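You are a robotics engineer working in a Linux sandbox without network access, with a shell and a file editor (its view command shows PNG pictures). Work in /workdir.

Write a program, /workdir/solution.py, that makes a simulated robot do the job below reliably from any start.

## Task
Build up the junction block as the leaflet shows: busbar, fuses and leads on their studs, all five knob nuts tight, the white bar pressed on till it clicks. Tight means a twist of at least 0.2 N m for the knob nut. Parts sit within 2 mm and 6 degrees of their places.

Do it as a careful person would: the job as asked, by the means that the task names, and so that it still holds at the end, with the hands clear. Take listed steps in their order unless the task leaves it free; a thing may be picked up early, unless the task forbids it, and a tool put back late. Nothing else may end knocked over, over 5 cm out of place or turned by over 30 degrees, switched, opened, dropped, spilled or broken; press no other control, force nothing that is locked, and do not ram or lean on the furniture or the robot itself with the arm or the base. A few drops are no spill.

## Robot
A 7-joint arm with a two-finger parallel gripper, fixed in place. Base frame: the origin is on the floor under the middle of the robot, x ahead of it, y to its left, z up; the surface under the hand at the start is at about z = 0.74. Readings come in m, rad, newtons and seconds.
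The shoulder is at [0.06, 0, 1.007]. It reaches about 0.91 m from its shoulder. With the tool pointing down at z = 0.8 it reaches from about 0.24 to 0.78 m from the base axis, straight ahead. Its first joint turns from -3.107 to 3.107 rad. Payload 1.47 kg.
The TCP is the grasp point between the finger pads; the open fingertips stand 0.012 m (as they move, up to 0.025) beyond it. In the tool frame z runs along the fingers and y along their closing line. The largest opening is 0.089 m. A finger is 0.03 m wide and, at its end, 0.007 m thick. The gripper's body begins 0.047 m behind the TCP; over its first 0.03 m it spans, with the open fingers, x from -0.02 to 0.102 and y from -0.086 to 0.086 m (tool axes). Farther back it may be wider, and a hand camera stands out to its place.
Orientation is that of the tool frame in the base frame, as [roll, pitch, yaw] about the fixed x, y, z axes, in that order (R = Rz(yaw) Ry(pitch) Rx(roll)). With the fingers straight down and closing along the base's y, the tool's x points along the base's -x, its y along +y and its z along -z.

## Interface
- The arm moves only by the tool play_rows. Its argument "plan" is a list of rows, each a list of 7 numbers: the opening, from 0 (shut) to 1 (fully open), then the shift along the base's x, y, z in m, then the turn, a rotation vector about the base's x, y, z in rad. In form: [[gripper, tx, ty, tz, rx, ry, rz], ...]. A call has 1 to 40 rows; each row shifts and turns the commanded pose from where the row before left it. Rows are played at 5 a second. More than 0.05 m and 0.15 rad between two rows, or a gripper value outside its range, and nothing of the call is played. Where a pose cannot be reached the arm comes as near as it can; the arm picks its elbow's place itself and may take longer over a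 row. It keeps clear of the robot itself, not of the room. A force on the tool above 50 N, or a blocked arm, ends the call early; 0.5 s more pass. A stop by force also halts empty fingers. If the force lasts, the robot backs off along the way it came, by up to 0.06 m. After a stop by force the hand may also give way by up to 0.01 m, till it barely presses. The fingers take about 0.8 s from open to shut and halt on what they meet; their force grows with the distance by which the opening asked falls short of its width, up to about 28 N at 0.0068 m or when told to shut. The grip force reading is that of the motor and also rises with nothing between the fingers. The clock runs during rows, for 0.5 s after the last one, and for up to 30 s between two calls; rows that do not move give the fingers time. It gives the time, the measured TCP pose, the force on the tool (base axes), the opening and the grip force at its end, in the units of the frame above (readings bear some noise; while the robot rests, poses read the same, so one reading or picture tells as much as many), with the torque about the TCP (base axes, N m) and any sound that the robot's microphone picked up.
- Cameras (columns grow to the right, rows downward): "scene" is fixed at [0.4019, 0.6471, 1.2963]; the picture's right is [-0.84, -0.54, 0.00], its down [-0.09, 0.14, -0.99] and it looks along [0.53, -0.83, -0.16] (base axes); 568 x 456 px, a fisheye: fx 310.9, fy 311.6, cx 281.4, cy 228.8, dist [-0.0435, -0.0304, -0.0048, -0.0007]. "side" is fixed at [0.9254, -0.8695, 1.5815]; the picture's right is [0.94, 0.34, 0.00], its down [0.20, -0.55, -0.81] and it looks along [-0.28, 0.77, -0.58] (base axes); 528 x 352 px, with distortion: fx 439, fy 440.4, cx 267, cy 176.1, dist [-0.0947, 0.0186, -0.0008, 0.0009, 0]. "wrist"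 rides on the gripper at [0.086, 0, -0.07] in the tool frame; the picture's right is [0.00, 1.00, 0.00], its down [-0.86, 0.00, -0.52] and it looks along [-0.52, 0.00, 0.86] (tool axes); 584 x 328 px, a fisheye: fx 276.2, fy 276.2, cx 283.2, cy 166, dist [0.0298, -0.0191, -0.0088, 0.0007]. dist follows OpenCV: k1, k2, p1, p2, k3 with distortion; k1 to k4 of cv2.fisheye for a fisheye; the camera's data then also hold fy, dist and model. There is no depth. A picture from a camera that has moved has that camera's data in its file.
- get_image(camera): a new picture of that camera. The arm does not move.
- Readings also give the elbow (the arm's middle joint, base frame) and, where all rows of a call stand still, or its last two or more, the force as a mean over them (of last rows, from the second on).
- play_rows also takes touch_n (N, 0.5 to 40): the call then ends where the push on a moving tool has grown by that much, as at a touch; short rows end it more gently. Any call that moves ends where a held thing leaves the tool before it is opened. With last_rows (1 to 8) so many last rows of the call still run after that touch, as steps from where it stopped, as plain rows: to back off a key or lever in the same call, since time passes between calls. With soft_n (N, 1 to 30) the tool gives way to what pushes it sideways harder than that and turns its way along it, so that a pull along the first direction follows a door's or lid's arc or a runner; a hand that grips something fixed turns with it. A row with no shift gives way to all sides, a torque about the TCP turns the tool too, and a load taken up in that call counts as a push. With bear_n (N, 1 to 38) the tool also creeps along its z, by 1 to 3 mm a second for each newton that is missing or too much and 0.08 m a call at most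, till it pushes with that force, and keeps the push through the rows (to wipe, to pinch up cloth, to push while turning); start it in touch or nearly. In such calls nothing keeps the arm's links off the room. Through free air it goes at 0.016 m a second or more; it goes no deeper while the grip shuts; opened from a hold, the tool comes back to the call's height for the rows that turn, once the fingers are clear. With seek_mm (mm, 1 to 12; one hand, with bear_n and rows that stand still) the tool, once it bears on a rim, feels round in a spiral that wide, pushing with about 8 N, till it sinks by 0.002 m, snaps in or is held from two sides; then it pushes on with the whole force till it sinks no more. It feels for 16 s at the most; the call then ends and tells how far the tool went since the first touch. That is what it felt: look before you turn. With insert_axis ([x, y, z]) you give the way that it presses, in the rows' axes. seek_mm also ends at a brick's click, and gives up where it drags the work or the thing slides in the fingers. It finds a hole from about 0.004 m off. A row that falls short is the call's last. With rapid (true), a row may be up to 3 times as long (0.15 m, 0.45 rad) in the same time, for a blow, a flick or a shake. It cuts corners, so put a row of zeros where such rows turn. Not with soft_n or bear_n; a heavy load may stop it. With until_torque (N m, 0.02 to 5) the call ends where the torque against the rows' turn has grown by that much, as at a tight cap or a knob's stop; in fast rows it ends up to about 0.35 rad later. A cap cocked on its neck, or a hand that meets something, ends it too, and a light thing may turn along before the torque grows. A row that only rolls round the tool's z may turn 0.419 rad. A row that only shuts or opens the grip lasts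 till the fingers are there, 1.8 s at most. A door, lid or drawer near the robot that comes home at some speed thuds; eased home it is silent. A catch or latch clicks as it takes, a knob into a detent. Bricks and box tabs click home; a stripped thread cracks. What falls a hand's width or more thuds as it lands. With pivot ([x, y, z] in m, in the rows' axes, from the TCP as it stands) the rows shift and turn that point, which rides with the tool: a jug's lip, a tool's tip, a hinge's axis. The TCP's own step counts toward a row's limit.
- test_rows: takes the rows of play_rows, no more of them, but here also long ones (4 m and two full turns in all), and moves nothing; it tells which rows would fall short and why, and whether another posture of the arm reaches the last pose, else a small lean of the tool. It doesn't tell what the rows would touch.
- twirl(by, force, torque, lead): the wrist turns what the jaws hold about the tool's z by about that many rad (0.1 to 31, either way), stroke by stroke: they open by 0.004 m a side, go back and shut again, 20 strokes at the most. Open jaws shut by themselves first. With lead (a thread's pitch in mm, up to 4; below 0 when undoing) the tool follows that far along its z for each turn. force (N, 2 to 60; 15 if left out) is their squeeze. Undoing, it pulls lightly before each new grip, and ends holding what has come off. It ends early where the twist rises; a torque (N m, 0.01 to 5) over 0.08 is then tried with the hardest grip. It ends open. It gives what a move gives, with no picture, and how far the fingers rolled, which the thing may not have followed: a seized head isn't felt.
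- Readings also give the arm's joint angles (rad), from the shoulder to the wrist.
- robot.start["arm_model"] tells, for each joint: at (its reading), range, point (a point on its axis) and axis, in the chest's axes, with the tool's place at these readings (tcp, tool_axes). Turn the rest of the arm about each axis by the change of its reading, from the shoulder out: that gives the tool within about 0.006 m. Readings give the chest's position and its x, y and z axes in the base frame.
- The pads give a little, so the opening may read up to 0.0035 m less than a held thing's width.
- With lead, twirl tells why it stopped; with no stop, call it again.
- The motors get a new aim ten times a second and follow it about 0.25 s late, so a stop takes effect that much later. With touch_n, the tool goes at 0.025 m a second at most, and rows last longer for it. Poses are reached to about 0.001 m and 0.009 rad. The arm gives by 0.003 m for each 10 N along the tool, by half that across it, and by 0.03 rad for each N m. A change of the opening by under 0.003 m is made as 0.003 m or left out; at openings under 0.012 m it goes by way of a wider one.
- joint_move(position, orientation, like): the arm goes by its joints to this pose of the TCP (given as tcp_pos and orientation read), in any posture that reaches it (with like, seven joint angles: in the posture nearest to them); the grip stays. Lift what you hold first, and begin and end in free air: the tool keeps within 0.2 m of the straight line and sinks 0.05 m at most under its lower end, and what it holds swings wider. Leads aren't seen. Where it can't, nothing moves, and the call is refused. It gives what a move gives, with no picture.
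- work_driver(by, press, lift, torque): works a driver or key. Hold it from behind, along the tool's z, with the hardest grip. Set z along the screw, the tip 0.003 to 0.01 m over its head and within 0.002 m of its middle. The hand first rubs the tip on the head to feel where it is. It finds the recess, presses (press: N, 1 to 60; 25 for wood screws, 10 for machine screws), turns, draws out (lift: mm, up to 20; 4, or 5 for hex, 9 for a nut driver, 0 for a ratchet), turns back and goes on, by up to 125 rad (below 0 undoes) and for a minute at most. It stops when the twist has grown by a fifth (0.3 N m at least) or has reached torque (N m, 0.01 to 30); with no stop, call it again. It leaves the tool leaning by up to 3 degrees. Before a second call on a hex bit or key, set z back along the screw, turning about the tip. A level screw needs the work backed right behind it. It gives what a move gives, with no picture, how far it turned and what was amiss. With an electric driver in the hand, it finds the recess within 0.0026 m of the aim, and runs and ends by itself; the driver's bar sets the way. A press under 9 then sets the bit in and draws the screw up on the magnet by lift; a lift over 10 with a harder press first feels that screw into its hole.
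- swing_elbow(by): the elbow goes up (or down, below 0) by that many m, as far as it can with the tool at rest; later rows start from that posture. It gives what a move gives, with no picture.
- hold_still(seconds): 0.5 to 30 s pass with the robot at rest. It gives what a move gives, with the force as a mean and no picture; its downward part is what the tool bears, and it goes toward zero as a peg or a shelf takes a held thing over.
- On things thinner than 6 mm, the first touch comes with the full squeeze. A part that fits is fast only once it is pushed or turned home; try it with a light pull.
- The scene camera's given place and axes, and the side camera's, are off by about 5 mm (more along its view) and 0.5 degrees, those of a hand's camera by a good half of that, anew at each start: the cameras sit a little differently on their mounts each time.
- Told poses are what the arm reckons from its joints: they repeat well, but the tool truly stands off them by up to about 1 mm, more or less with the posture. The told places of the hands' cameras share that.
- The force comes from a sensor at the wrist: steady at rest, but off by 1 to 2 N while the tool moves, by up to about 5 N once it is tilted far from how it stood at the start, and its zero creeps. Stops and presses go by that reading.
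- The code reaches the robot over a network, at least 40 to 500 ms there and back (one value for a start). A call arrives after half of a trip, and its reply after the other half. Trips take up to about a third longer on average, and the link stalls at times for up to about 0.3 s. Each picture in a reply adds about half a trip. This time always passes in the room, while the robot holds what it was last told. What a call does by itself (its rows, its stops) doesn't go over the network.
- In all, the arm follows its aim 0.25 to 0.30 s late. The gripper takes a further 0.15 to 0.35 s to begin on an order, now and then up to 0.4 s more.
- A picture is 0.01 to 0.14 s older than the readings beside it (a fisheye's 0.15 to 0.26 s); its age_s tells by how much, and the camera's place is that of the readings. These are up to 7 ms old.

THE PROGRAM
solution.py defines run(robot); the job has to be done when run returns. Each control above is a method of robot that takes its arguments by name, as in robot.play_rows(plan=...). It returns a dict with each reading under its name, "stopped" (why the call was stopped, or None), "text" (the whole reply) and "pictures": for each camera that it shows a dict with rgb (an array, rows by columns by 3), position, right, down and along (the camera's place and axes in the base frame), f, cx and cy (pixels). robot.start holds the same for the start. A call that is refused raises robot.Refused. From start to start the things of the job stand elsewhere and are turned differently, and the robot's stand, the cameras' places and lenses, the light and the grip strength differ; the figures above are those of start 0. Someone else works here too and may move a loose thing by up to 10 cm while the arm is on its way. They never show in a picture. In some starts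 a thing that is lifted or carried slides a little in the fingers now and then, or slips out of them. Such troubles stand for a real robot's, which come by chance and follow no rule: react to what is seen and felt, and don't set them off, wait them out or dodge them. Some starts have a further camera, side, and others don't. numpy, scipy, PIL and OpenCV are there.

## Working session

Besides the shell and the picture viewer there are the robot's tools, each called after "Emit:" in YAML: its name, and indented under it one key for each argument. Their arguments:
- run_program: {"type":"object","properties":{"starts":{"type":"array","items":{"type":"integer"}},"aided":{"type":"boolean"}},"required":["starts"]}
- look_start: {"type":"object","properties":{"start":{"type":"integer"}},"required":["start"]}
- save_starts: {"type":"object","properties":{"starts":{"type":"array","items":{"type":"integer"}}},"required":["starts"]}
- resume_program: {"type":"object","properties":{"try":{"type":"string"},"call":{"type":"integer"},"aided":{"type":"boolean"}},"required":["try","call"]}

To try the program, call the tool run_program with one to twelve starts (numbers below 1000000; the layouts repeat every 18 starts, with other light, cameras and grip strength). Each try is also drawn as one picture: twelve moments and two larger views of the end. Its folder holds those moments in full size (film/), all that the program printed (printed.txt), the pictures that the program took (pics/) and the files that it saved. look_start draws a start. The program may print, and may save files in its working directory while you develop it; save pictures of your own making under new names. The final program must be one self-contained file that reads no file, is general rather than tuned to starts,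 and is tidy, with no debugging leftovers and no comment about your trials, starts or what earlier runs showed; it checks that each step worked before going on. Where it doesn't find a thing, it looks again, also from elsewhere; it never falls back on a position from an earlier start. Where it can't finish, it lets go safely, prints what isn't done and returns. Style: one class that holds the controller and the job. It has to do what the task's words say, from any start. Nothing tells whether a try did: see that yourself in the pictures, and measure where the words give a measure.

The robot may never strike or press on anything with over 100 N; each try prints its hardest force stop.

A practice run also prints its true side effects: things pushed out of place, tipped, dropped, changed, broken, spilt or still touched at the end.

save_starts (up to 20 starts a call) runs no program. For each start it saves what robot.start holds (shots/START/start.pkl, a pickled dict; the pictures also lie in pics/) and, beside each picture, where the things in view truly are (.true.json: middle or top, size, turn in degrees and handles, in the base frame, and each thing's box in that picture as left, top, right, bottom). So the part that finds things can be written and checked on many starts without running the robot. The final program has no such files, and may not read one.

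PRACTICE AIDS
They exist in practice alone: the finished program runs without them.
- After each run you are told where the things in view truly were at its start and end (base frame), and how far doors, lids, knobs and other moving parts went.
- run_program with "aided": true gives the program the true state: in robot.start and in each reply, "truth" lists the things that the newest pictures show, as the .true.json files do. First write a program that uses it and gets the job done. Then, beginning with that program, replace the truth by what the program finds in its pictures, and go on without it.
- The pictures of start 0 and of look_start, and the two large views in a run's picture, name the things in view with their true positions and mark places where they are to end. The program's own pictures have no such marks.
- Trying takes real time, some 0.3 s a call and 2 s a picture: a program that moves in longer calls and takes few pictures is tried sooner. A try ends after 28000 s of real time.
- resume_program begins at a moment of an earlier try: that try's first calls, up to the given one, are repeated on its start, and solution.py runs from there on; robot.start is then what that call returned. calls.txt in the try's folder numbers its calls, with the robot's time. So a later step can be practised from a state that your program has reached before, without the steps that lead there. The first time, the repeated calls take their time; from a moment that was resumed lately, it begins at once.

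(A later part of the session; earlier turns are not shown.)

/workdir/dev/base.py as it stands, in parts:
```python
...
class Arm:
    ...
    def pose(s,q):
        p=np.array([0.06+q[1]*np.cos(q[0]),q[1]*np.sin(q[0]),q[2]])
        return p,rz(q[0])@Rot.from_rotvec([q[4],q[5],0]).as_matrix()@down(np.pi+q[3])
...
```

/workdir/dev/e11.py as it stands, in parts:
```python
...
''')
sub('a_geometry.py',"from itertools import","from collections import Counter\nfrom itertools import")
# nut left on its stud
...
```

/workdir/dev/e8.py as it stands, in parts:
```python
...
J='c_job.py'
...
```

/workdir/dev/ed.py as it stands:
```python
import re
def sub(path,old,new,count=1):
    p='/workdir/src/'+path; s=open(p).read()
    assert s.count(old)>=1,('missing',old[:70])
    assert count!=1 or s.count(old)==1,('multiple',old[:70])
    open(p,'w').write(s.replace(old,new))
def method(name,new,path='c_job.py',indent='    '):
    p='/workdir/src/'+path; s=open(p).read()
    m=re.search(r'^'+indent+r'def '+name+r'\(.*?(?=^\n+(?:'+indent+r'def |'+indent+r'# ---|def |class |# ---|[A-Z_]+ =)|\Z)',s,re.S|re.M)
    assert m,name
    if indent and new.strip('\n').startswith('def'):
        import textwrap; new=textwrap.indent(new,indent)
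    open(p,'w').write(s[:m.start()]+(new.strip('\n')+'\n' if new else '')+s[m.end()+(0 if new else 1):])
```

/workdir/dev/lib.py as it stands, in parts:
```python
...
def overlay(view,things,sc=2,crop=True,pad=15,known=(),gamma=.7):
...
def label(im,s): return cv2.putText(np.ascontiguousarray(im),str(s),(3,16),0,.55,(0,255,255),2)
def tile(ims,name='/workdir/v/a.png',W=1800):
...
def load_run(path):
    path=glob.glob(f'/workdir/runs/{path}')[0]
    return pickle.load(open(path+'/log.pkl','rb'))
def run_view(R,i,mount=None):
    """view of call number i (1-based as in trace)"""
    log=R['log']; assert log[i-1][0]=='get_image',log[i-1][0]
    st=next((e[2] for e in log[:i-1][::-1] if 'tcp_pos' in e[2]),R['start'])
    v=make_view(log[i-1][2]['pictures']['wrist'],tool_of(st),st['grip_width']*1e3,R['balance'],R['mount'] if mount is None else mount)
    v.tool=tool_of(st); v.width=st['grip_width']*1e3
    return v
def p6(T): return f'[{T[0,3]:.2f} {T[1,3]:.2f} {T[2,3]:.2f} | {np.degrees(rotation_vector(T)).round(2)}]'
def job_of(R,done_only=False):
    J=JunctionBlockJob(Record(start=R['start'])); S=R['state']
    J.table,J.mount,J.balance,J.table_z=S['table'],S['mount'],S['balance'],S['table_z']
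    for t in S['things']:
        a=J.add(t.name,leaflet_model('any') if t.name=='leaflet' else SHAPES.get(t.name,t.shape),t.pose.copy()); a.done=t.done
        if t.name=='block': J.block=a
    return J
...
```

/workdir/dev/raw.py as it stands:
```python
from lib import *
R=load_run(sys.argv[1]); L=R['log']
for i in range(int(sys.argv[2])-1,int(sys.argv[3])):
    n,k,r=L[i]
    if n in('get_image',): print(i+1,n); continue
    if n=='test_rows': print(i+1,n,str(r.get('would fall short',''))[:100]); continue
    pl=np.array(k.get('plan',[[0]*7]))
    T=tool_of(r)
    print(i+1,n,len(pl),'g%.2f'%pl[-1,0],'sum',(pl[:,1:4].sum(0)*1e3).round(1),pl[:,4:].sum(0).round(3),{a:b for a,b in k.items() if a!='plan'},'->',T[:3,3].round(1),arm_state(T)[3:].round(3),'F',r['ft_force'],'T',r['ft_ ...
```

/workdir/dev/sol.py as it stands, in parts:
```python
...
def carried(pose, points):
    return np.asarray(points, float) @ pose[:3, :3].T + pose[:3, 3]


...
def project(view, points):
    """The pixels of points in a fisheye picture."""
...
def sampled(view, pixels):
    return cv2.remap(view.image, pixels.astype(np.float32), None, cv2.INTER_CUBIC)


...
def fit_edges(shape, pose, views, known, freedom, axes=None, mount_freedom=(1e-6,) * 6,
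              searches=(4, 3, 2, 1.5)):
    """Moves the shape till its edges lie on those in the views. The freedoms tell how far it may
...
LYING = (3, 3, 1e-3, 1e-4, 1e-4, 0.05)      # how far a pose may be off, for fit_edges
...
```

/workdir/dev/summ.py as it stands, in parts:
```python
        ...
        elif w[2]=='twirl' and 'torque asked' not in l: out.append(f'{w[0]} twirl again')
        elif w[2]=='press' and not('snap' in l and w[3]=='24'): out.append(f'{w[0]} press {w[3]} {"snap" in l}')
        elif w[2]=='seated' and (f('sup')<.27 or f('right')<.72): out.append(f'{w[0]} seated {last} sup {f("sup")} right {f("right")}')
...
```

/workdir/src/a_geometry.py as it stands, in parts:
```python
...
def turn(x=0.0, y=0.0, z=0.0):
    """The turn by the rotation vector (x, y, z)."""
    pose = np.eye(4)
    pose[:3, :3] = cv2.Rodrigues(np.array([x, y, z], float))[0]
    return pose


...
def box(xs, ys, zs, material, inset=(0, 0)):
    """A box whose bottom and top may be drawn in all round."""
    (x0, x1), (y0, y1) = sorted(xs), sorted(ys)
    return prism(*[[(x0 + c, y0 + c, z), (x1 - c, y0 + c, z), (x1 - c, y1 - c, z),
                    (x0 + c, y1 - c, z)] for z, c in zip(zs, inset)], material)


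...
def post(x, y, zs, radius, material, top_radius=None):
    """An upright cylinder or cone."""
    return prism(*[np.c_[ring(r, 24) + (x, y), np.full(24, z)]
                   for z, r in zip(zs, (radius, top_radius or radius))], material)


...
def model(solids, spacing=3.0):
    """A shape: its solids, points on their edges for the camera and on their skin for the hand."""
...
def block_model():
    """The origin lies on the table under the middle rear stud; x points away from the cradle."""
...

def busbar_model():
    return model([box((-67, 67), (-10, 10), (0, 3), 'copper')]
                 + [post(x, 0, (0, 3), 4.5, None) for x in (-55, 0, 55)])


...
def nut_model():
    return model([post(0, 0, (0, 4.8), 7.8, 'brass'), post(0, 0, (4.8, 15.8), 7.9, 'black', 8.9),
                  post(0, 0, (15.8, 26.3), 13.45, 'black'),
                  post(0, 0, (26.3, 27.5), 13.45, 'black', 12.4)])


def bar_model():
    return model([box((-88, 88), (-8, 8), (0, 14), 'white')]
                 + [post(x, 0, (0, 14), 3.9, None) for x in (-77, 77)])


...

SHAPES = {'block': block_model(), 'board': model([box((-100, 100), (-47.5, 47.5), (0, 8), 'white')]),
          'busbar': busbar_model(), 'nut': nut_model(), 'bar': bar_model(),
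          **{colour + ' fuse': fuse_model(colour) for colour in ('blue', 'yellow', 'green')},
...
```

```bash
cd /workdir; sed -i "s/w\[3\]=='24'/w[3]=='31'/" dev/summ.py; python dev/summ.py '041*' | cut -c1-900; grep -n "" runs/041_start104/trace.txt | sed -n 8,60p | cut -c1-260
```

```text
041_start101 cpu 110.376771379 table 739.7 mo | #62 thread busbar short 14.3; #136 down blue lead; #160 thread blue lead short 11.6; #225 weak id nut sup 0.24 right 0.93; #286 stroke stop left 1.7; #298 weak id nut sup 0.24 right 0.92; #307 weak id nut sup 0.26 right 0.93; #364 hover nut sup 0.0 right 0.0; #364 nut: it is no longer where it was; #375 weak id nut none none; #395 down nut; #406 weak id nut sup 0.27 right 0.91; #476 stroke stop left 1.8; #488 weak id nut sup 0.22 right 0.91; #497 weak id nut sup 0.23 right 0.91; #515 weak id nut sup 0.24 right 0.92; #666 stroke stop left 2.5; #689 down bar; #713 thread bar short 9.8
041_start104 cpu 141.345275784 table 740.0 mo | #83 blue fuse: a move ended early (stopped in row 8: the held thing left t; #94 weak id blue fuse none; #108 blue fuse: a finger met something on the way down; #124 blue fuse: a finger met something on the way down; #140 blue fuse: a finger met something on the way down; #157 blue fuse: the jaws did not close on it; #173 blue fuse: a finger met something on the way down; #191 grip short 2.3 blue fuse; #196 down blue fuse; #268 down blue lead; #315 down yellow lead; #339 thread yellow lead short 11.4; #377 weak id nut sup 0.26 right 0.92; #653 unwind nut; #673 down bar
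041_start106 cpu 104.05393296700001 table 740 | #59 down blue fuse; #156 down blue lead; #180 thread blue lead short 8.5; #204 down yellow lead; #228 thread yellow lead short 11.0; #254 thread red lead short 8.7; #439 stroke stop left 1.9; #503 stroke stop left 1.8; #567 stroke stop left 2.6
041_start112 cpu 133.992352725 table 739.1999 | #59 down bar; #133 thread yellow fuse short 14.4; #157 down blue lead; #181 thread blue lead short 9.0; #205 down yellow lead; #229 thread yellow lead short 10.5; #255 thread red lead short 11.0; #433 stroke stop left 2.1; #456 down nut; #479 down nut; #502 down nut; #641 stroke stop left 2.0; #644 seated nut sup 0.23 right 0.94
041_start113 cpu 127.76545979500001 table 740 | #134 down blue lead; #181 yellow lead: a move ended early (stopped in row 11: the held thing lef; #228 down red lead; #388 down nut; #469 down nut; #491 down nut; #631 down bar
041_start114 cpu 83.619304246 table 739.8 mou | #86 thread blue fuse short 13.8; #113 thread yellow fuse short 14.4; #189 thread red lead short 11.8; #256 stroke stop left 1.8; #380 unwind nut; #441 stroke stop left 1.8; #505 stroke stop left 1.8
041_start115 cpu 159.628017653 table 740.1 mo | #61 thread busbar short 12.5; #87 thread blue fuse short 13.0; #113 thread yellow fuse short 13.0; #137 down blue lead; #186 thread yellow lead short 8.1; #211 down red lead; #304 stroke stop left 1.8; #390 nut: a move ended early (stopped in row 8: the held thing left the too; #401 weak id nut none none; #420 nut: a move ended early (stopped in row 12: the held thing left the to; #431 weak id nut sup 0.15 right 0.76; #440 weak id nut none none; #458 weak id nut none none; #464 unwind nut none; #504 down nut; #572 stroke stop left 3.0; #654 down nut; #677 down nut; #740 stroke stop left 1.7
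041_start116 cpu 199.170963513 table 739.9 mo | #59 down bar; #108 thread blue fuse short 13.6; #136 thread yellow fuse short 12.6; #162 down blue lead; #186 thread blue lead short 9.8; #260 down nut; #282 down nut; #345 stroke stop left 1.7; #409 stroke stop left 1.6; #480 weak id nut none none; #559 down nut; #581 down nut
041_start117 cpu 86.026221151 table 740.1 mou | #60 down yellow lead; #134 thread yellow fuse short 13.8; #186 thread yellow lead short 12.0; #224 weak id nut sup 0.26 right 0.96; #504 seated nut sup 0.25 right 0.97
041_start118 cpu 94.604550495 table 740.19999 | #111 thread yellow fuse short 12.6; #160 down yellow lead; #204 red lead: a move ended early (stopped in row 5: the held thing left th; #228 thread red lead short 9.7; #475 stroke stop left 1.7; #559 down bar
041_start119 cpu 94.25314714400001 table 739. | #62 thread busbar short 14.7; #78 hover blue fuse sup 0.05 right 0.05; #78 blue fuse: it is no longer where it was; #89 weak id blue fuse none; #111 thread blue fuse short 13.2; #160 down blue lead; #234 thread red lead short 9.7; #417 stroke stop left 1.9; #481 stroke stop left 2.1; #545 stroke stop left 2.3; #565 bar: a move ended early (stopped in row 5: the held thing left the too; #587 down bar
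041_start120 cpu 102.617738623 table 740.0 mo | #57 busbar: a move ended early (stopped in row 4: the held thing left the ; #131 thread yellow fuse short 13.4; #198 hover red lead sup 0.0 right 0.0; #198 red lead: it is no longer where it was; #338 seated nut sup 0.23 right 0.94; #465 weak id nut sup 0.28 right 0.91
8:#73 t=131 identify blue fuse at [ 410.  -201.   746.8] yaw 122 tilt 0.0 list -0 sup 0.44 right 0.83 news 0.80 [(0, 2.28), (179, 1.76), (90, 1.48)] TRUE [1.  0.  0.2] tilt 0
9:#76 t=136 hover [-0.29  0.88  0.  ] sup 0.66 right 0.79 cost 0.3 state [ -0.52 403.66 769.5   -0.49   0.     0.  ] q7 0.56
10:#79 t=141 gripped short 0.0 F=[-0.5  0.1 -0.5] Tz=0.00 w=19.2 
11:#80 t=141 reference [0.2 0.4 -0.0 | [-0.  -0.1  0.1]] 0.50  w=19.2 TRUE [ 1.4 -0.4 -0.2] tilt 0
12:#83 t=146 !! play_rows stopped in row 8: the held thing left the tool; the commanded pose is now the measured one [] [0.5117, -0.0225, 0.834] 0.0
13:#83 PRINT blue fuse: a move ended early (stopped in row 8: the held thing left the tool; the commanded pose is now the measured one)
14:#94 t=162 identify blue fuse none [] 
15:#103 t=172 identify blue fuse at [491.8 -86.7 754.8] yaw 142 tilt 0.0 list -0 sup 0.46 right 0.88 news 0.46 [(0, 2.32), (179, 2.18), (22, 1.96)] TRUE [ 0.2 -0.3  0.2] tilt 0
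16:#106 t=181 hover [-0.74  0.06  0.  ] sup 0.61 right 0.82 cost 1.3 state [ -0.2  440.39 777.5   -0.47   0.     0.  ] q7 0.698
17:#108 PRINT blue fuse: a finger met something on the way down
18:#119 t=201 identify blue fuse at [491.8 -86.5 754.8] yaw 142 tilt 0.0 list -0 sup 0.45 right 0.87 news 0.46 [(0, 2.29), (179, 2.2), (22, 1.96)] TRUE [ 0.2 -0.5  0.2] tilt 0
19:#122 t=209 hover [ 0.45 -0.97  0.  ] sup 0.66 right 0.83 cost 1.5 state [ -0.2  440.39 777.5    2.67   0.     0.  ] q7 -2.108
20:#124 PRINT blue fuse: a finger met something on the way down
21:#135 t=228 identify blue fuse at [491.2 -87.3 754.8] yaw 141 tilt 0.0 list 0 sup 0.44 right 0.86 news 0.53 [(0, 2.3), (179, 2.15), (25, 1.94)] TRUE [0.8 0.3 0.2] tilt 0
22:#138 t=235 hover [0.08 0.31 0.  ] sup 0.60 right 0.86 cost 5.5 state [ -0.19 429.9  777.53  -0.48  -0.14  -0.27] q7 1.042
23:#140 PRINT blue fuse: a finger met something on the way down
24:#151 t=256 identify blue fuse at [491.9 -87.  754.8] yaw 142 tilt 180.0 list -180 sup 0.35 right 0.87 news 0.44 [(179, 2.21), (0, 2.18), (21, 1.97)] TRUE [0.1 0.  0.2] tilt 0
25:#154 t=262 hover [ 0.09  0.11 -0.  ] sup 0.38 right 0.86 cost 1.4 state [ -0.22 436.2  772.26  -2.02   0.23  -0.11] q7 1.665
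26:#157 t=269 gripped short 0.0 F=[-4.8  1.2 10. ] Tz=0.04 w=28.1 
27:#157 PRINT blue fuse: the jaws did not close on it
28:#168 t=284 identify blue fuse at [492.7 -86.6 754.8] yaw 141 tilt 0.0 list 0 sup 0.41 right 0.86 news 0.46 [(0, 2.24), (179, 2.19), (18, 1.99)] TRUE [1.3 0.6 0.2] tilt 0
29:#171 t=293 hover [-0.49  1.07  0.  ] sup 0.68 right 0.83 cost 6.0 state [ -0.2  447.27 777.14  -0.47   0.14   0.27] q7 0.52
30:#173 PRINT blue fuse: a finger met something on the way down
31:#184 t=313 identify blue fuse at [493.2 -85.9 754.8] yaw 141 tilt 0.0 list -0 sup 0.43 right 0.87 news 0.45 [(0, 2.28), (179, 2.22), (21, 1.98)] TRUE [ 0.8 -0.1  0.2] tilt 0
32:#187 t=325 hover [ 0.14 -0.9   0.  ] sup 0.63 right 0.86 cost 6.7 state [ -0.21 451.74 777.53   2.67   0.14   0.27] q7 -2.321
33:#191 t=331 gripped short 2.3 F=[-0.6  0.   0.1] Tz=0.00 w=18.9 
34:#192 t=331 reference [-0.4 -0.3 -0.0 | [-0.  -0.1  0. ]] 0.49  w=18.9 TRUE [ 0.1  0.9 -0.2] tilt 0
35:#196 t=341 down short -0.0 F=[0.  0.4 0.6] Tz=0.00 w=18.9 [ -0.18 559.61 772.8    1.52   0.3   -0.02]
36:#207 t=355 identify blue fuse at [612.9 -88.3 746.8] yaw 76 tilt 0.0 list -0 sup 0.46 right 0.82 news 0.80 [(0, 2.25), (179, 1.94), (89, 1.62)] TRUE [1.1 0.3 0.2] tilt 0
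37:#210 t=358 hover [0.93 0.67 0.  ] sup 0.69 right 0.80 cost 0.2 state [ -0.16 559.91 769.5   -1.65   0.     0.  ] q7 1.707
38:#213 t=363 gripped short 0.0 F=[-0.5 -0.4  0.2] Tz=0.01 w=18.9 
39:#214 t=363 reference [-0.3 0.2 -0.0 | [-0.  -0.1 -0. ]] 0.47  w=18.9 TRUE [ 0.7  0.4 -0.2] tilt 0
40:#218 t=369 inspect [-0.1 0.2 -0.0 | [-0. -0.  0.]] 0.41 [0.0 0.2 -0.6 | [ 0.  -0.5  0. ]] 0.55 px 0.0 w=18.9 TRUE [ 1.  -0.4 -0.4] tilt 0
41:#220 t=373 thread short 0.9 block [-0.39  0.13] sup 0.53 off [-0.3  -0.15  0.91] F=[0.  0.1 0.6] Tz=0.00 w=18.9
42:#223 t=376 seated blue fuse [-0.2 -0.1 -0.0 | [0.  0.  0.3]] sup 0.61 right 0.88
43:#232 t=390 identify yellow fuse at [600.4  79.3 746.8] yaw 119 tilt 0.0 list 0 sup 0.41 right 0.84 news 0.81 [(0, 2.22), (179, 1.79), (89, 1.59)] TRUE [0.6 0.7 0.2] tilt 0
44:#235 t=395 hover [ 0.89 -0.46 -0.  ] sup 0.69 right 0.77 cost 0.3 state [  0.15 546.22 769.5    1.93   0.     0.  ] q7 -1.511
45:#238 t=400 gripped short 0.0 F=[-0.5  0.   0.2] Tz=0.01 w=18.9 
46:#239 t=400 reference [-0.7 -0.4 -0.0 | [ 0.  -0.1  0. ]] 0.59  w=18.9 TRUE [ 1.1  0.5 -0.2] tilt 0
47:#243 t=407 inspect [-0.1 0.4 -0.0 | [0. 0. 0.]] 0.41 [0.0 0.4 -0.7 | [ 0.  -0.6  0. ]] 0.59 px 0.0 w=18.9 TRUE [ 0.8 -0.3 -0.1] tilt 0
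48:#245 t=410 thread short 1.1 block [-0.31 -0.12] sup 0.51 off [0.05 0.41 1.1 ] F=[-0.9 -0.2  1.2] Tz=0.00 w=18.9
49:#248 t=414 seated yellow fuse [0.0 -0.2 0.0 | [-0.  0.  0.]] sup 0.65 right 0.91
50:#257 t=426 identify blue lead at [601.3 545.8 746.5] yaw 17 tilt 0.1 list 0 sup 0.58 right 0.89 news 0.83 [(0, 2.48), (179, 2.1), (119, 2.06)] TRUE [-0.3  0.2 -0.5] tilt 0
51:#260 t=434 hover [-0.52 -0.25 -0.  ] sup 0.77 right 0.90 cost 2.0 state [  0.78 781.25 770.03  -0.48  -0.26  -0.49] q7 1.105
52:#263 t=439 gripped short 0.0 F=[-0.2  0.1  0.2] Tz=-0.02 w=12.7 
53:#264 t=439 reference [-0.0 0.2 0.0 | [-0.1 -0.   0.2]] 0.50  w=12.7 TRUE [-0.  -0.8  0.5] tilt 0
54:#268 t=448 down short -0.3 F=[-0.2 -0.3 -0.1] Tz=0.04 w=12.7 [  1.02 667.72 769.3   -0.98  -0.46  -0.3 ]
55:#279 t=462 identify blue lead at [394.2 569.6 746.5] yaw 2 tilt 0.1 list -0 sup 0.53 right 0.87 news 0.80 [(0, 2.41), (119, 2.01), (179, 1.98)] TRUE [-0.2  0.4 -0.5] tilt 0
56:#282 t=473 hover [-0.69 -0.06 -0.  ] sup 0.70 right 0.87 cost 0.8 state [  1.02 670.83 766.21  -0.98   0.     0.  ] q7 1.237
57:#285 t=478 gripped short 0.0 F=[-0.4  0.1 -0.1] Tz=0.01 w=12.7 
58:#286 t=478 reference [-0.1 0.3 0.0 | [0.  0.1 0.1]] 0.58  w=12.7 TRUE [ 0.6 -0.1  0.6] tilt 0
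59:#290 t=484 inspect [0.0 -0.1 0.0 | [0.  0.1 0. ]] 0.57 [-0.0 -0.1 0.2 | [0.  0.1 0.1]] 0.57 px 0.0 w=12.7 TRUE [ 0.9 -0.5  0.4] tilt 0
60:#292 t=488 thread short 0.4 block [-0.19  0.02] sup 0.42 off [0.44 0.52 0.4 ] F=[-0.8 -0.1  1.3] Tz=-0.01 w=12.7
```

```bash
cd /workdir; cat dev/lib.py | head -80; ls runs/041_start104/pics | sed -n 18,40p; python dev/raw.py 041_start104 104 109 | cut -c1-300
```

```text
import sys,glob,json,pickle,time,os
import numpy as np, cv2
np.set_printoptions(precision=2,suppress=True,linewidth=160)
src=''.join(open(f).read() for f in sorted(glob.glob('/workdir/src/[a-y]_*.py')))
open('/workdir/dev/sol.py','w').write(src)
sys.path.insert(0,'/workdir/dev')
from sol import *
import sol
def tool_of(r):
    o=r['orientation']; return shift(*1000*np.array(r['tcp_pos']))@turn(z=o[2])@turn(y=o[1])@turn(x=o[0])
def log_views(path,idx=None,mount=np.eye(4),bal=None):
    L=pickle.load(open(path,'rb')); L=L if idx is None else [L[i] for i in idx]
    V=[make_view(e['pic'],tool_of(e['state']),e['state']['grip_width']*1e3,np.ones(3,np.float32),mount) for e in L]
    b=colour_balance(V) if bal is None else bal
    for v in V: v.image*=b
    return V,L
def survey(n): return log_views(glob.glob(f'/workdir/runs/00[678]_start{n}/log.pkl')[0])
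def truths(n):
    out=[]
    lists=[e['truth'] or [] for e in pickle.load(open(glob.glob(f'/workdir/runs/00[678]_start{n}/log.pkl')[0],'rb'))]
    for l in lists:
        for t in l:
            if not any(o['name']==t['name'] and norm(np.subtract(o['centre'],t['centre']))<.01 for o in out): out.append(t)
    return out
def overlay(view,things,sc=2,crop=True,pad=15,known=(),gamma=.7):
    im=cv2.resize((255*(view.image[:,:,::-1].clip(0,255)/255.)**gamma).astype(np.uint8),None,fx=sc,fy=sc,interpolation=cv2.INTER_CUBIC); al=[]
    for t in things:
        m=visible_marks(view,t,[k for k in known if k is not t])
        if len(m):
            uv=project(view,carried(t.pose,m[:,:3])); al.append(uv)
            for u,v in (uv+.5)*sc-.5: cv2.circle(im,(int(round(u)),int(round(v))),0,(255,0,255),-1)
    if crop and al:
        uv=np.vstack(al); lo=np.maximum((uv.min(0)-pad)*sc,0).astype(int);hi=((uv.max(0)+pad)*sc).astype(int); im=im[lo[1]:hi[1],lo[0]:hi[0]]
    return np.ascontiguousarray(im[::-1,::-1])
def label(im,s): return cv2.putText(np.ascontiguousarray(im),str(s),(3,16),0,.55,(0,255,255),2)
def tile(ims,name='/workdir/v/a.png',W=1800):
    rows=[[]];w=0
    for im in ims:
        if w+im.shape[1]>W and rows[-1]: rows.append([]);w=0
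        rows[-1].append(im[:,:W]);w+=im.shape[1]
    out=[]
    for r in rows:
        h=max(i.shape[0] for i in r);out.append(np.hstack([np.pad(i,((0,h-i.shape[0]),(0,0),(0,0))) for i in r]))
    w=max(r.shape[1] for r in out)
    cv2.imwrite(name,np.vstack([np.pad(r,((0,0),(0,w-r.shape[1]),(0,0))) for r in out]))
PAL=np.array([(60,110,60),(0,0,0),(60,60,60),(255,255,255),(150,150,150),(0,255,255),(255,0,0),(0,0,255),(0,255,0),(0,110,220),(255,0,255)],np.uint8)
def classes(im):
    o=material_odds(im)[...,:-1].copy(); o[...,4]*=0; return PAL[o.argmax(2)]
def load_run(path):
    path=glob.glob(f'/workdir/runs/{path}')[0]
    return pickle.load(open(path+'/log.pkl','rb'))
def run_view(R,i,mount=None):
    """view of call number i (1-based as in trace)"""
    log=R['log']; assert log[i-1][0]=='get_image',log[i-1][0]
    st=next((e[2] for e in log[:i-1][::-1] if 'tcp_pos' in e[2]),R['start'])
    v=make_view(log[i-1][2]['pictures']['wrist'],tool_of(st),st['grip_width']*1e3,R['balance'],R['mount'] if mount is None else mount)
    v.tool=tool_of(st); v.width=st['grip_width']*1e3
    return v
def p6(T): return f'[{T[0,3]:.2f} {T[1,3]:.2f} {T[2,3]:.2f} | {np.degrees(rotation_vector(T)).round(2)}]'
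def job_of(R,done_only=False):
    J=JunctionBlockJob(Record(start=R['start'])); S=R['state']
    J.table,J.mount,J.balance,J.table_z=S['table'],S['mount'],S['balance'],S['table_z']
    for t in S['things']:
        a=J.add(t.name,leaflet_model('any') if t.name=='leaflet' else SHAPES.get(t.name,t.shape),t.pose.copy()); a.done=t.done
        if t.name=='block': J.block=a
    return J
def tr(tag,*a):
    if tag=='identify':
        b=a[1]; print('  identify',a[0],None if b is None else (carried(b.pose,SHAPES[a[0]].middle).round(1),'tilt %.0f sup %.2f right %.2f news %.2f'%(np.degrees(tilt(b.pose)),b.support,b.fill.right,b.fill.news)),[(int(np.degrees(tilt(f.pose))),round(float(f.pose[2,3])),round(float(f.support),2),round(float(f.merit),2)) for f in sorted(a[2],key=lambda f:-f.merit)][:4])
sol.trace=tr
021_wrist.png
025_wrist.json
025_wrist.png
030_wrist.json
030_wrist.png
033_wrist.json
033_wrist.png
037_wrist.json
037_wrist.png
040_wrist.json
040_wrist.png
052_wrist.json
052_wrist.png
056_wrist.json
056_wrist.png
060_wrist.json
060_wrist.png
063_wrist.json
063_wrist.png
068_wrist.json
068_wrist.png
074_wrist.json
074_wrist.png
104 test_rows 
105 play_rows 13 g0.35 sum [ -0.5  -1.1 -12.8] [-0.   -0.    1.53] {} -> [492.9 -85.5 812.1] [-0.47 -0.    0.  ] F [-0.2, 0.1, 0.0] T [-0.01, -0.02, 0.0] w 0.0313  
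106 get_image
107 play_rows 1 g0.35 sum [-1.1 -0.3 -4.9] [ 0. -0.  0.] {} -> [491.9 -85.9 807.5] [-0.47 -0.    0.  ] F [-0.6, 0.1, 0.1] T [-0.01, -0.08, 0.0] w 0.0313  
108 play_rows 9 g0.35 sum [  0.   0. -30.] [0. 0. 0.] {'touch_n': 4} -> [491.8 -86.2 782.7] [-0.47  0.   -0.  ] F [0.4, -0.1, 1.2] T [0.04, -0.03, -0.01] w 0.0316 stopped in row 9: the force on the tool changed by 
109 play_rows 2 g0.45 sum [0. 0. 0.] [0. 0. 0.] {} -> [491.7 -86.2 782.7] [-0.47 -0.    0.  ] F [0.0, -0.1, 0.4] T [0.02, 0.0, 0.01] w 0.0397  
```

```bash
cd /workdir; cat > dev/t50.py <<'E'
import sys; sys.path.insert(0,'/workdir/dev')
from lib import *
R=load_run(sys.argv[1]); ims=[]
for i in map(int,sys.argv[2:]):
    v=run_view(R,i); ims.append(label(overlay(v,[],sc=1.5,crop=False),i))
tile(ims)
E
python dev/t50.py 041_start104 97 100 103 106 122 138
```

```text
(no output)
```

View /workdir/v/a.png

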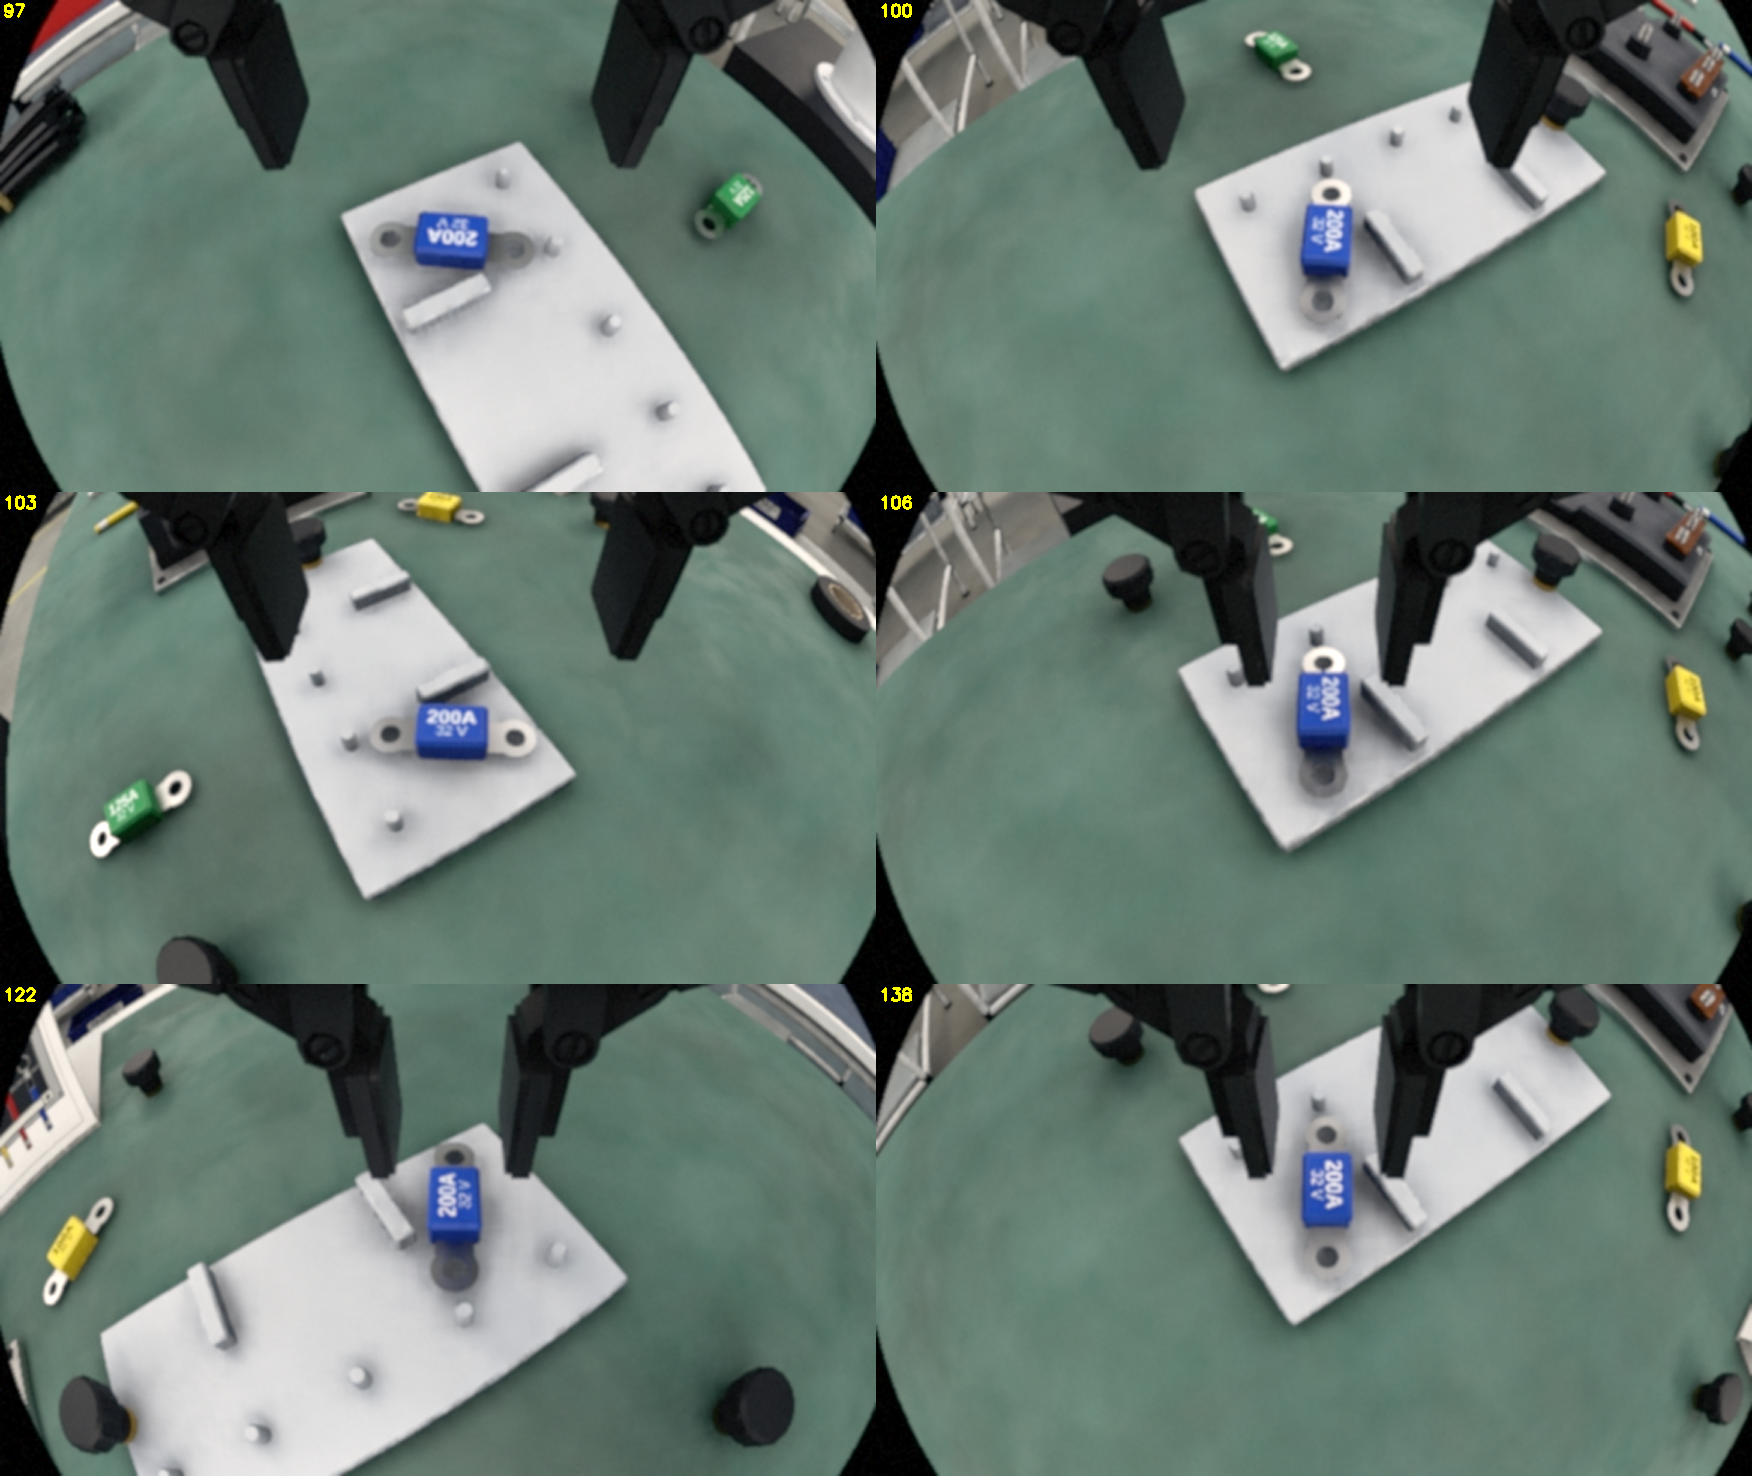

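```bash
cd /workdir; cat > dev/t51.py <<'E'
import sys; sys.path.insert(0,'/workdir/dev')
from lib import *
R=load_run('041_start104'); J=job_of(R)
B=[t for t in J.things if t.name=='board'][0]; print(p6(B.pose))
V=[run_view(R,i) for i in (97,100,103,106,122,138)]
B.pose=fit_edges(B.shape,B.pose,V,[],LYING).pose; print(p6(B.pose))
ims=[]
for v in V[:4]:
  for z in (8,18):
    x,y=np.meshgrid(np.arange(-110,110,.25),np.arange(-55,55,.25))
    px=project(v,carried(B.pose,np.dstack([x,y,0*x+z])))
    im=sampled(v,px).clip(0,255)[:,:,::-1].astype(np.uint8).copy()
    for gx in range(-100,101,10): cv2.line(im,(int((gx+110)*4),0),(int((gx+110)*4),12 if gx%50 else 440),(255,0,255),1)
    for gy in range(-50,51,10): cv2.line(im,(0,int((gy+55)*4)),(12 if gy else 880,int((gy+55)*4)),(255,0,255),1)
    ims.append(label(im,z))
tile(ims)
E
python dev/t51.py
```

```text
[484.79 -24.84 740.00 | [ 0.  -0.  85.1]]
[484.46 -24.96 740.00 | [ 0.   -0.   85.25]]
```

View /workdir/v/a.png

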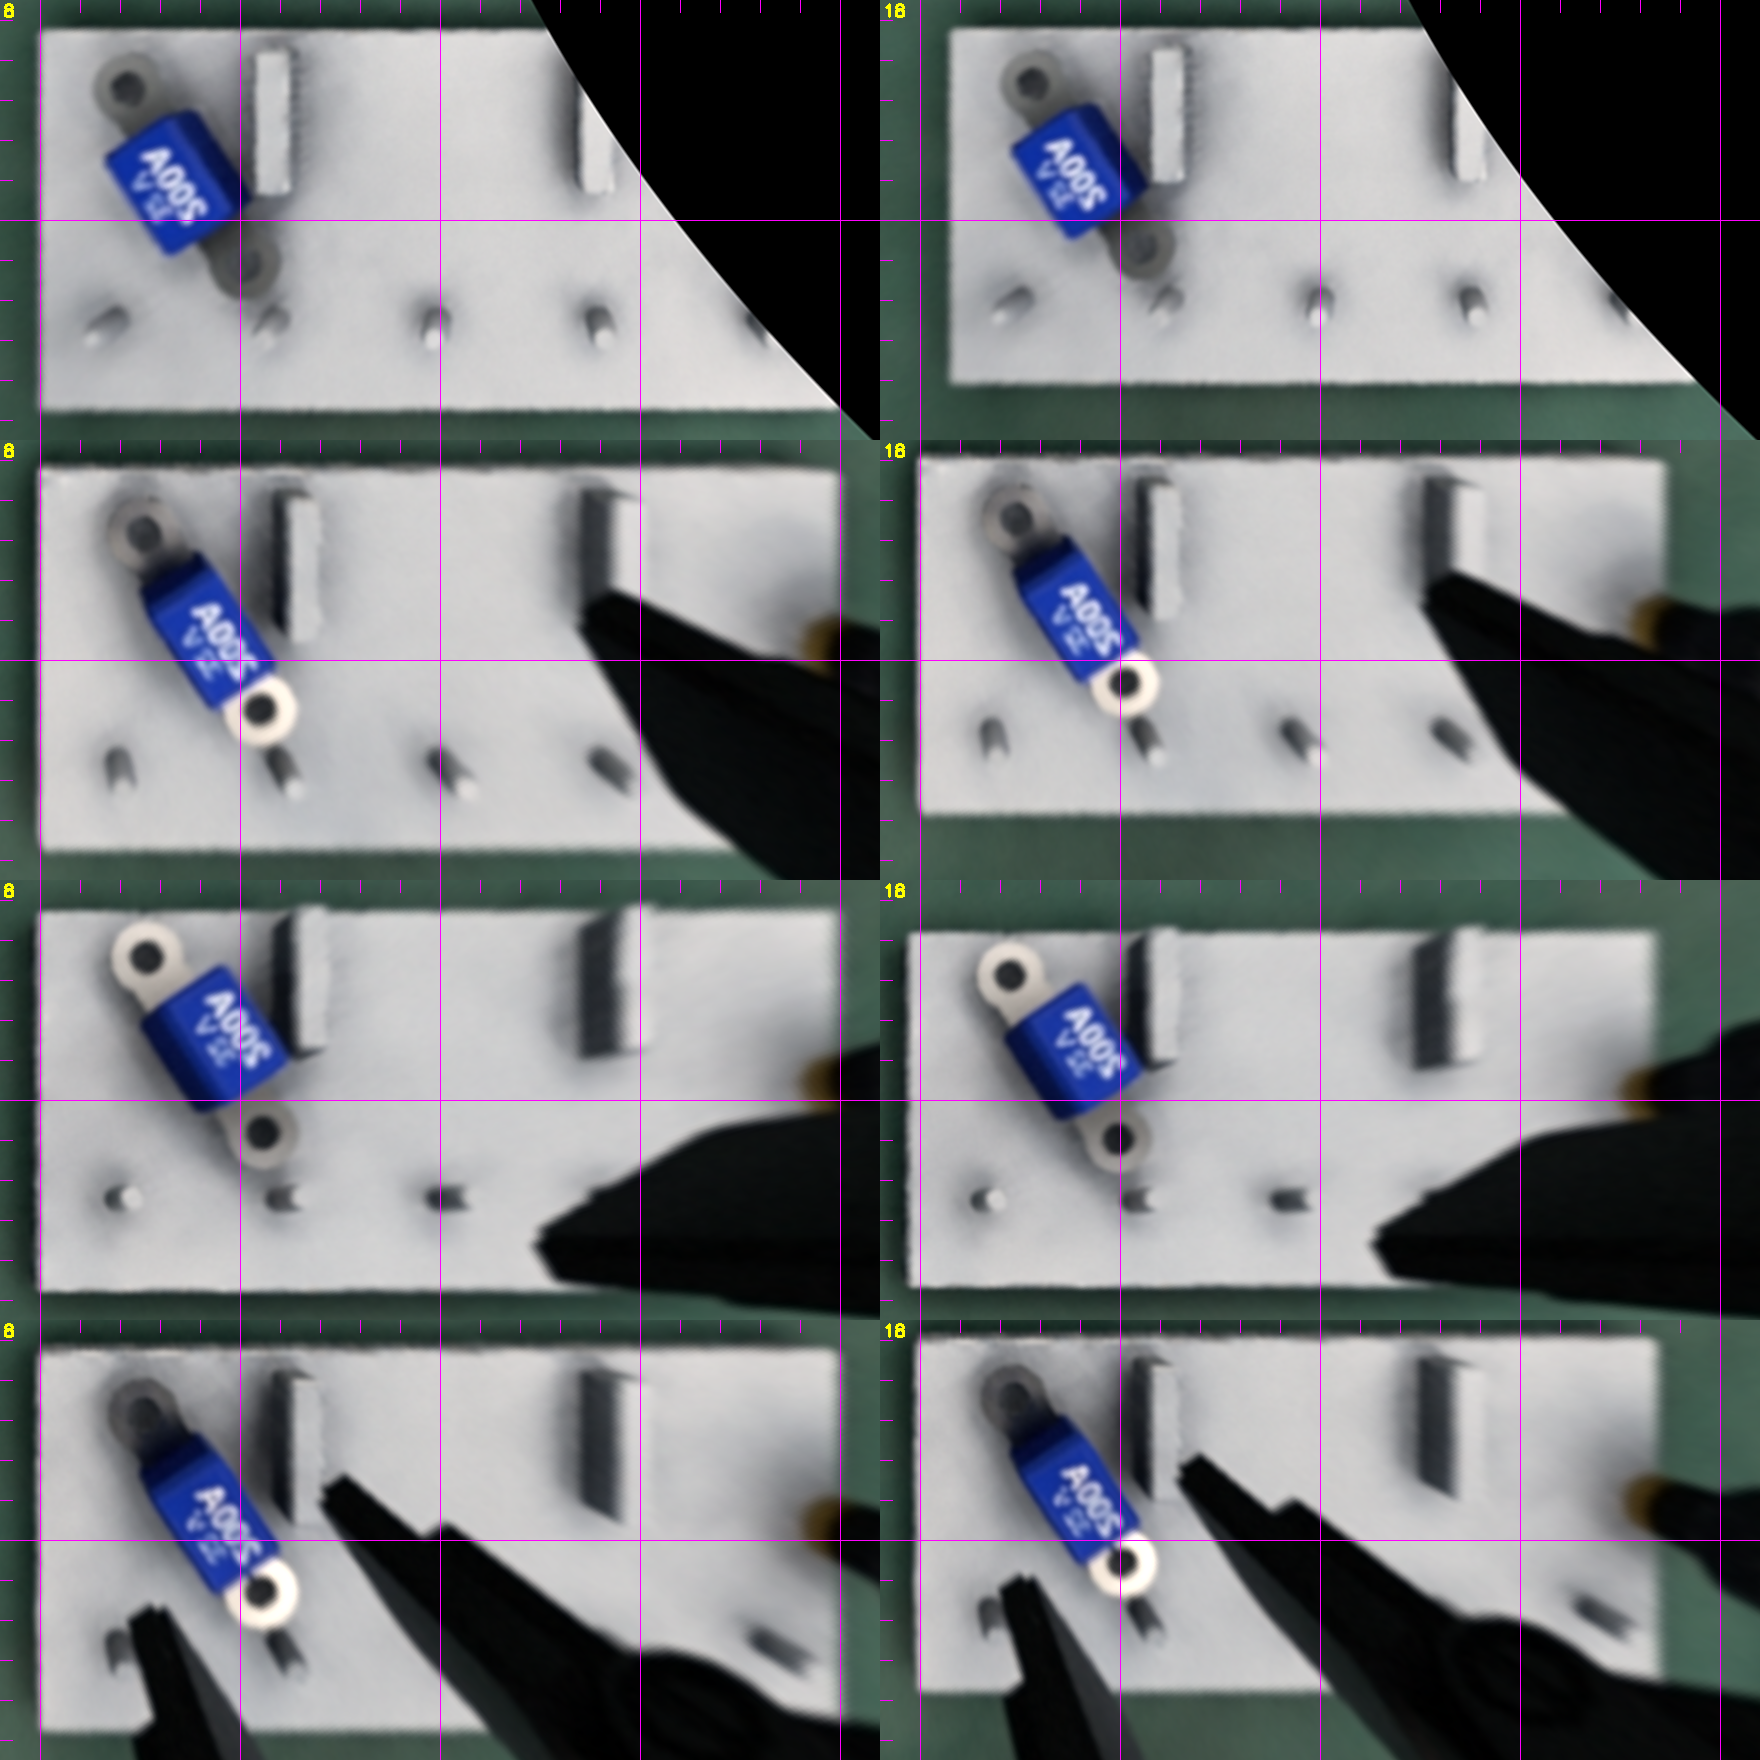

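```bash
cd /workdir; cat dev/t34.py; cat > /tmp/e12.py <<'E'
import sys; sys.path.insert(0,'/workdir/dev')
from ed import *
sub('a_geometry.py','''def busbar_model():''','''def board_model():
    """The board on whose two ribs the busbar is laid out."""
    return model([box((-100, 100), (-47.5, 47.5), (0, 8), 'white'),
                  *[box((x - 4, x + 4), (-43.5, -9.5), (8, 18), 'white') for x in (-38, 38)],
                  *[post(x, 24.5, (8, 18), 3, 'white') for x in (-80, -40, 0, 40, 80)]])


def busbar_model():''')
sub('a_geometry.py','''SHAPES = {'block': block_model(), 'board': model([box((-100, 100), (-47.5, 47.5), (0, 8), 'white')]),
          'busbar': busbar_model(), 'nut': nut_model(), 'bar': bar_model(),''','''SHAPES = {'block': block_model(), 'board': board_model(), 'busbar': busbar_model(),
          'nut': nut_model(), 'bar': bar_model(),''')
E
python /tmp/e12.py
cat > dev/t52.py <<'E'
import sys; sys.path.insert(0,'/workdir/dev')
from lib import *
for d in sorted(sum([glob.glob('/workdir/runs/'+a) for a in sys.argv[1:]],[])):
    R=load_run(os.path.basename(d)); J=job_of(R)
    B=[t for t in J.things if t.name=='board']
    if not B: print(d,'no board'); continue
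    B=B[0]
    idx=[i+1 for i,e in enumerate(R['log'][:45]) if e[0]=='get_image'][:11]
    V=[run_view(R,i) for i in idx]
    bb=next(t[3] for t in R['trace'] if t[1]=='identify' and t[2]=='busbar')
    out=[]
    for p in (B.pose,B.pose@turn(z=pi)):
        f=fit_edges(B.shape,p,V,[J.block],LYING); out.append((round(carried(inv(p),bb[:3,3])[1]),round(float(f.support),3)))
    out.sort(); print(d[-12:],out,round(out[0][1]-out[1][1],3),flush=True)
E
OMP_NUM_THREADS=1 timeout 500 python dev/t52.py '041*' '036*' '034*'
```

```text
from lib import *
import sol
for run in sys.argv[1:]:
    R=load_run(run); J=job_of(R)
    idx=[i+1 for i,e in enumerate(R['log'][:36]) if e[0]=='get_image']
    V=[run_view(R,i) for i in idx]
    J.things=[t for t in J.things if t.name in('block','leaflet','board','clutter')]
    t=time.time(); J.find_parts(V)
    T={}
    for i in idx:
        for x in R['log'][i-1][2].get('truth') or []: T[(x['name'],tuple(np.round(x['centre'],2)))]=x
    out=[]
    for x in T.values():
        nm=x['name']; key={'copper busbar':'busbar','knob nut':'nut','white clamp bar':'bar','nut board':'board'}.get(nm,' '.join(nm.split()[::2]))
        c=[th for th in J.things if th.name==key]
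        if key in SHAPES:
            d=min((middle(th)-np.array(x['centre'])*1e3 for th in c),key=norm,default=np.full(3,999))
            if norm(d)>4 and key!='board': out.append((key,d.round(1).tolist(),x['centre'],x.get('tilt')))
    print(run,len(J.things),'%.1fs'%(time.time()-t),out,flush=True)
/034_start72 [(-26, 0.675), (26, 0.469)] 0.206
/034_start74 [(-26, 0.555), (26, 0.387)] 0.168
/034_start75 [(-26, 0.661), (26, 0.459)] 0.202
/034_start77 [(-26, 0.66), (26, 0.473)] 0.187
/034_start78 [(-26, 0.613), (26, 0.434)] 0.179
/034_start79 [(-26, 0.619), (26, 0.416)] 0.203
/034_start81 [(-26, 0.574), (26, 0.412)] 0.162
/034_start82 [(-26, 0.616), (26, 0.434)] 0.182
/034_start83 [(-27, 0.657), (27, 0.457)] 0.2
/034_start84 [(-26, 0.63), (26, 0.415)] 0.215
036_start100 [(-26, 0.632), (26, 0.434)] 0.198
036_start101 [(-27, 0.565), (27, 0.4)] 0.165
036_start102 [(-26, 0.673), (26, 0.448)] 0.225
036_start103 [(-26, 0.61), (26, 0.43)] 0.18
036_start104 [(-26, 0.586), (26, 0.453)] 0.133
036_start105 [(-26, 0.616), (26, 0.434)] 0.182
036_start106 [(-26, 0.668), (26, 0.458)] 0.21
036_start107 [(-25, 0.625), (25, 0.43)] 0.195
036_start108 [(-26, 0.67), (26, 0.47)] 0.2
036_start109 [(-26, 0.655), (26, 0.431)] 0.224
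036_start110 [(-26, 0.582), (26, 0.4)] 0.182
036_start111 [(-22, 0.651), (22, 0.463)] 0.188
041_start101 [(-27, 0.598), (27, 0.415)] 0.183
041_start104 [(-26, 0.627), (26, 0.462)] 0.165
041_start106 [(-26, 0.644), (26, 0.434)] 0.21
041_start112 [(-26, 0.513), (26, 0.373)] 0.14
041_start113 [(-26, 0.68), (26, 0.475)] 0.205
041_start114 [(-26, 0.654), (26, 0.454)] 0.2
041_start115 [(-26, 0.609), (26, 0.438)] 0.171
041_start116 [(-26, 0.601), (26, 0.44)] 0.161
041_start117 [(-26, 0.564), (26, 0.412)] 0.152
041_start118 [(-26, 0.608), (26, 0.436)] 0.172
041_start119 [(-26, 0.587), (26, 0.417)] 0.17
041_start120 [(-27, 0.569), (27, 0.385)] 0.184
```

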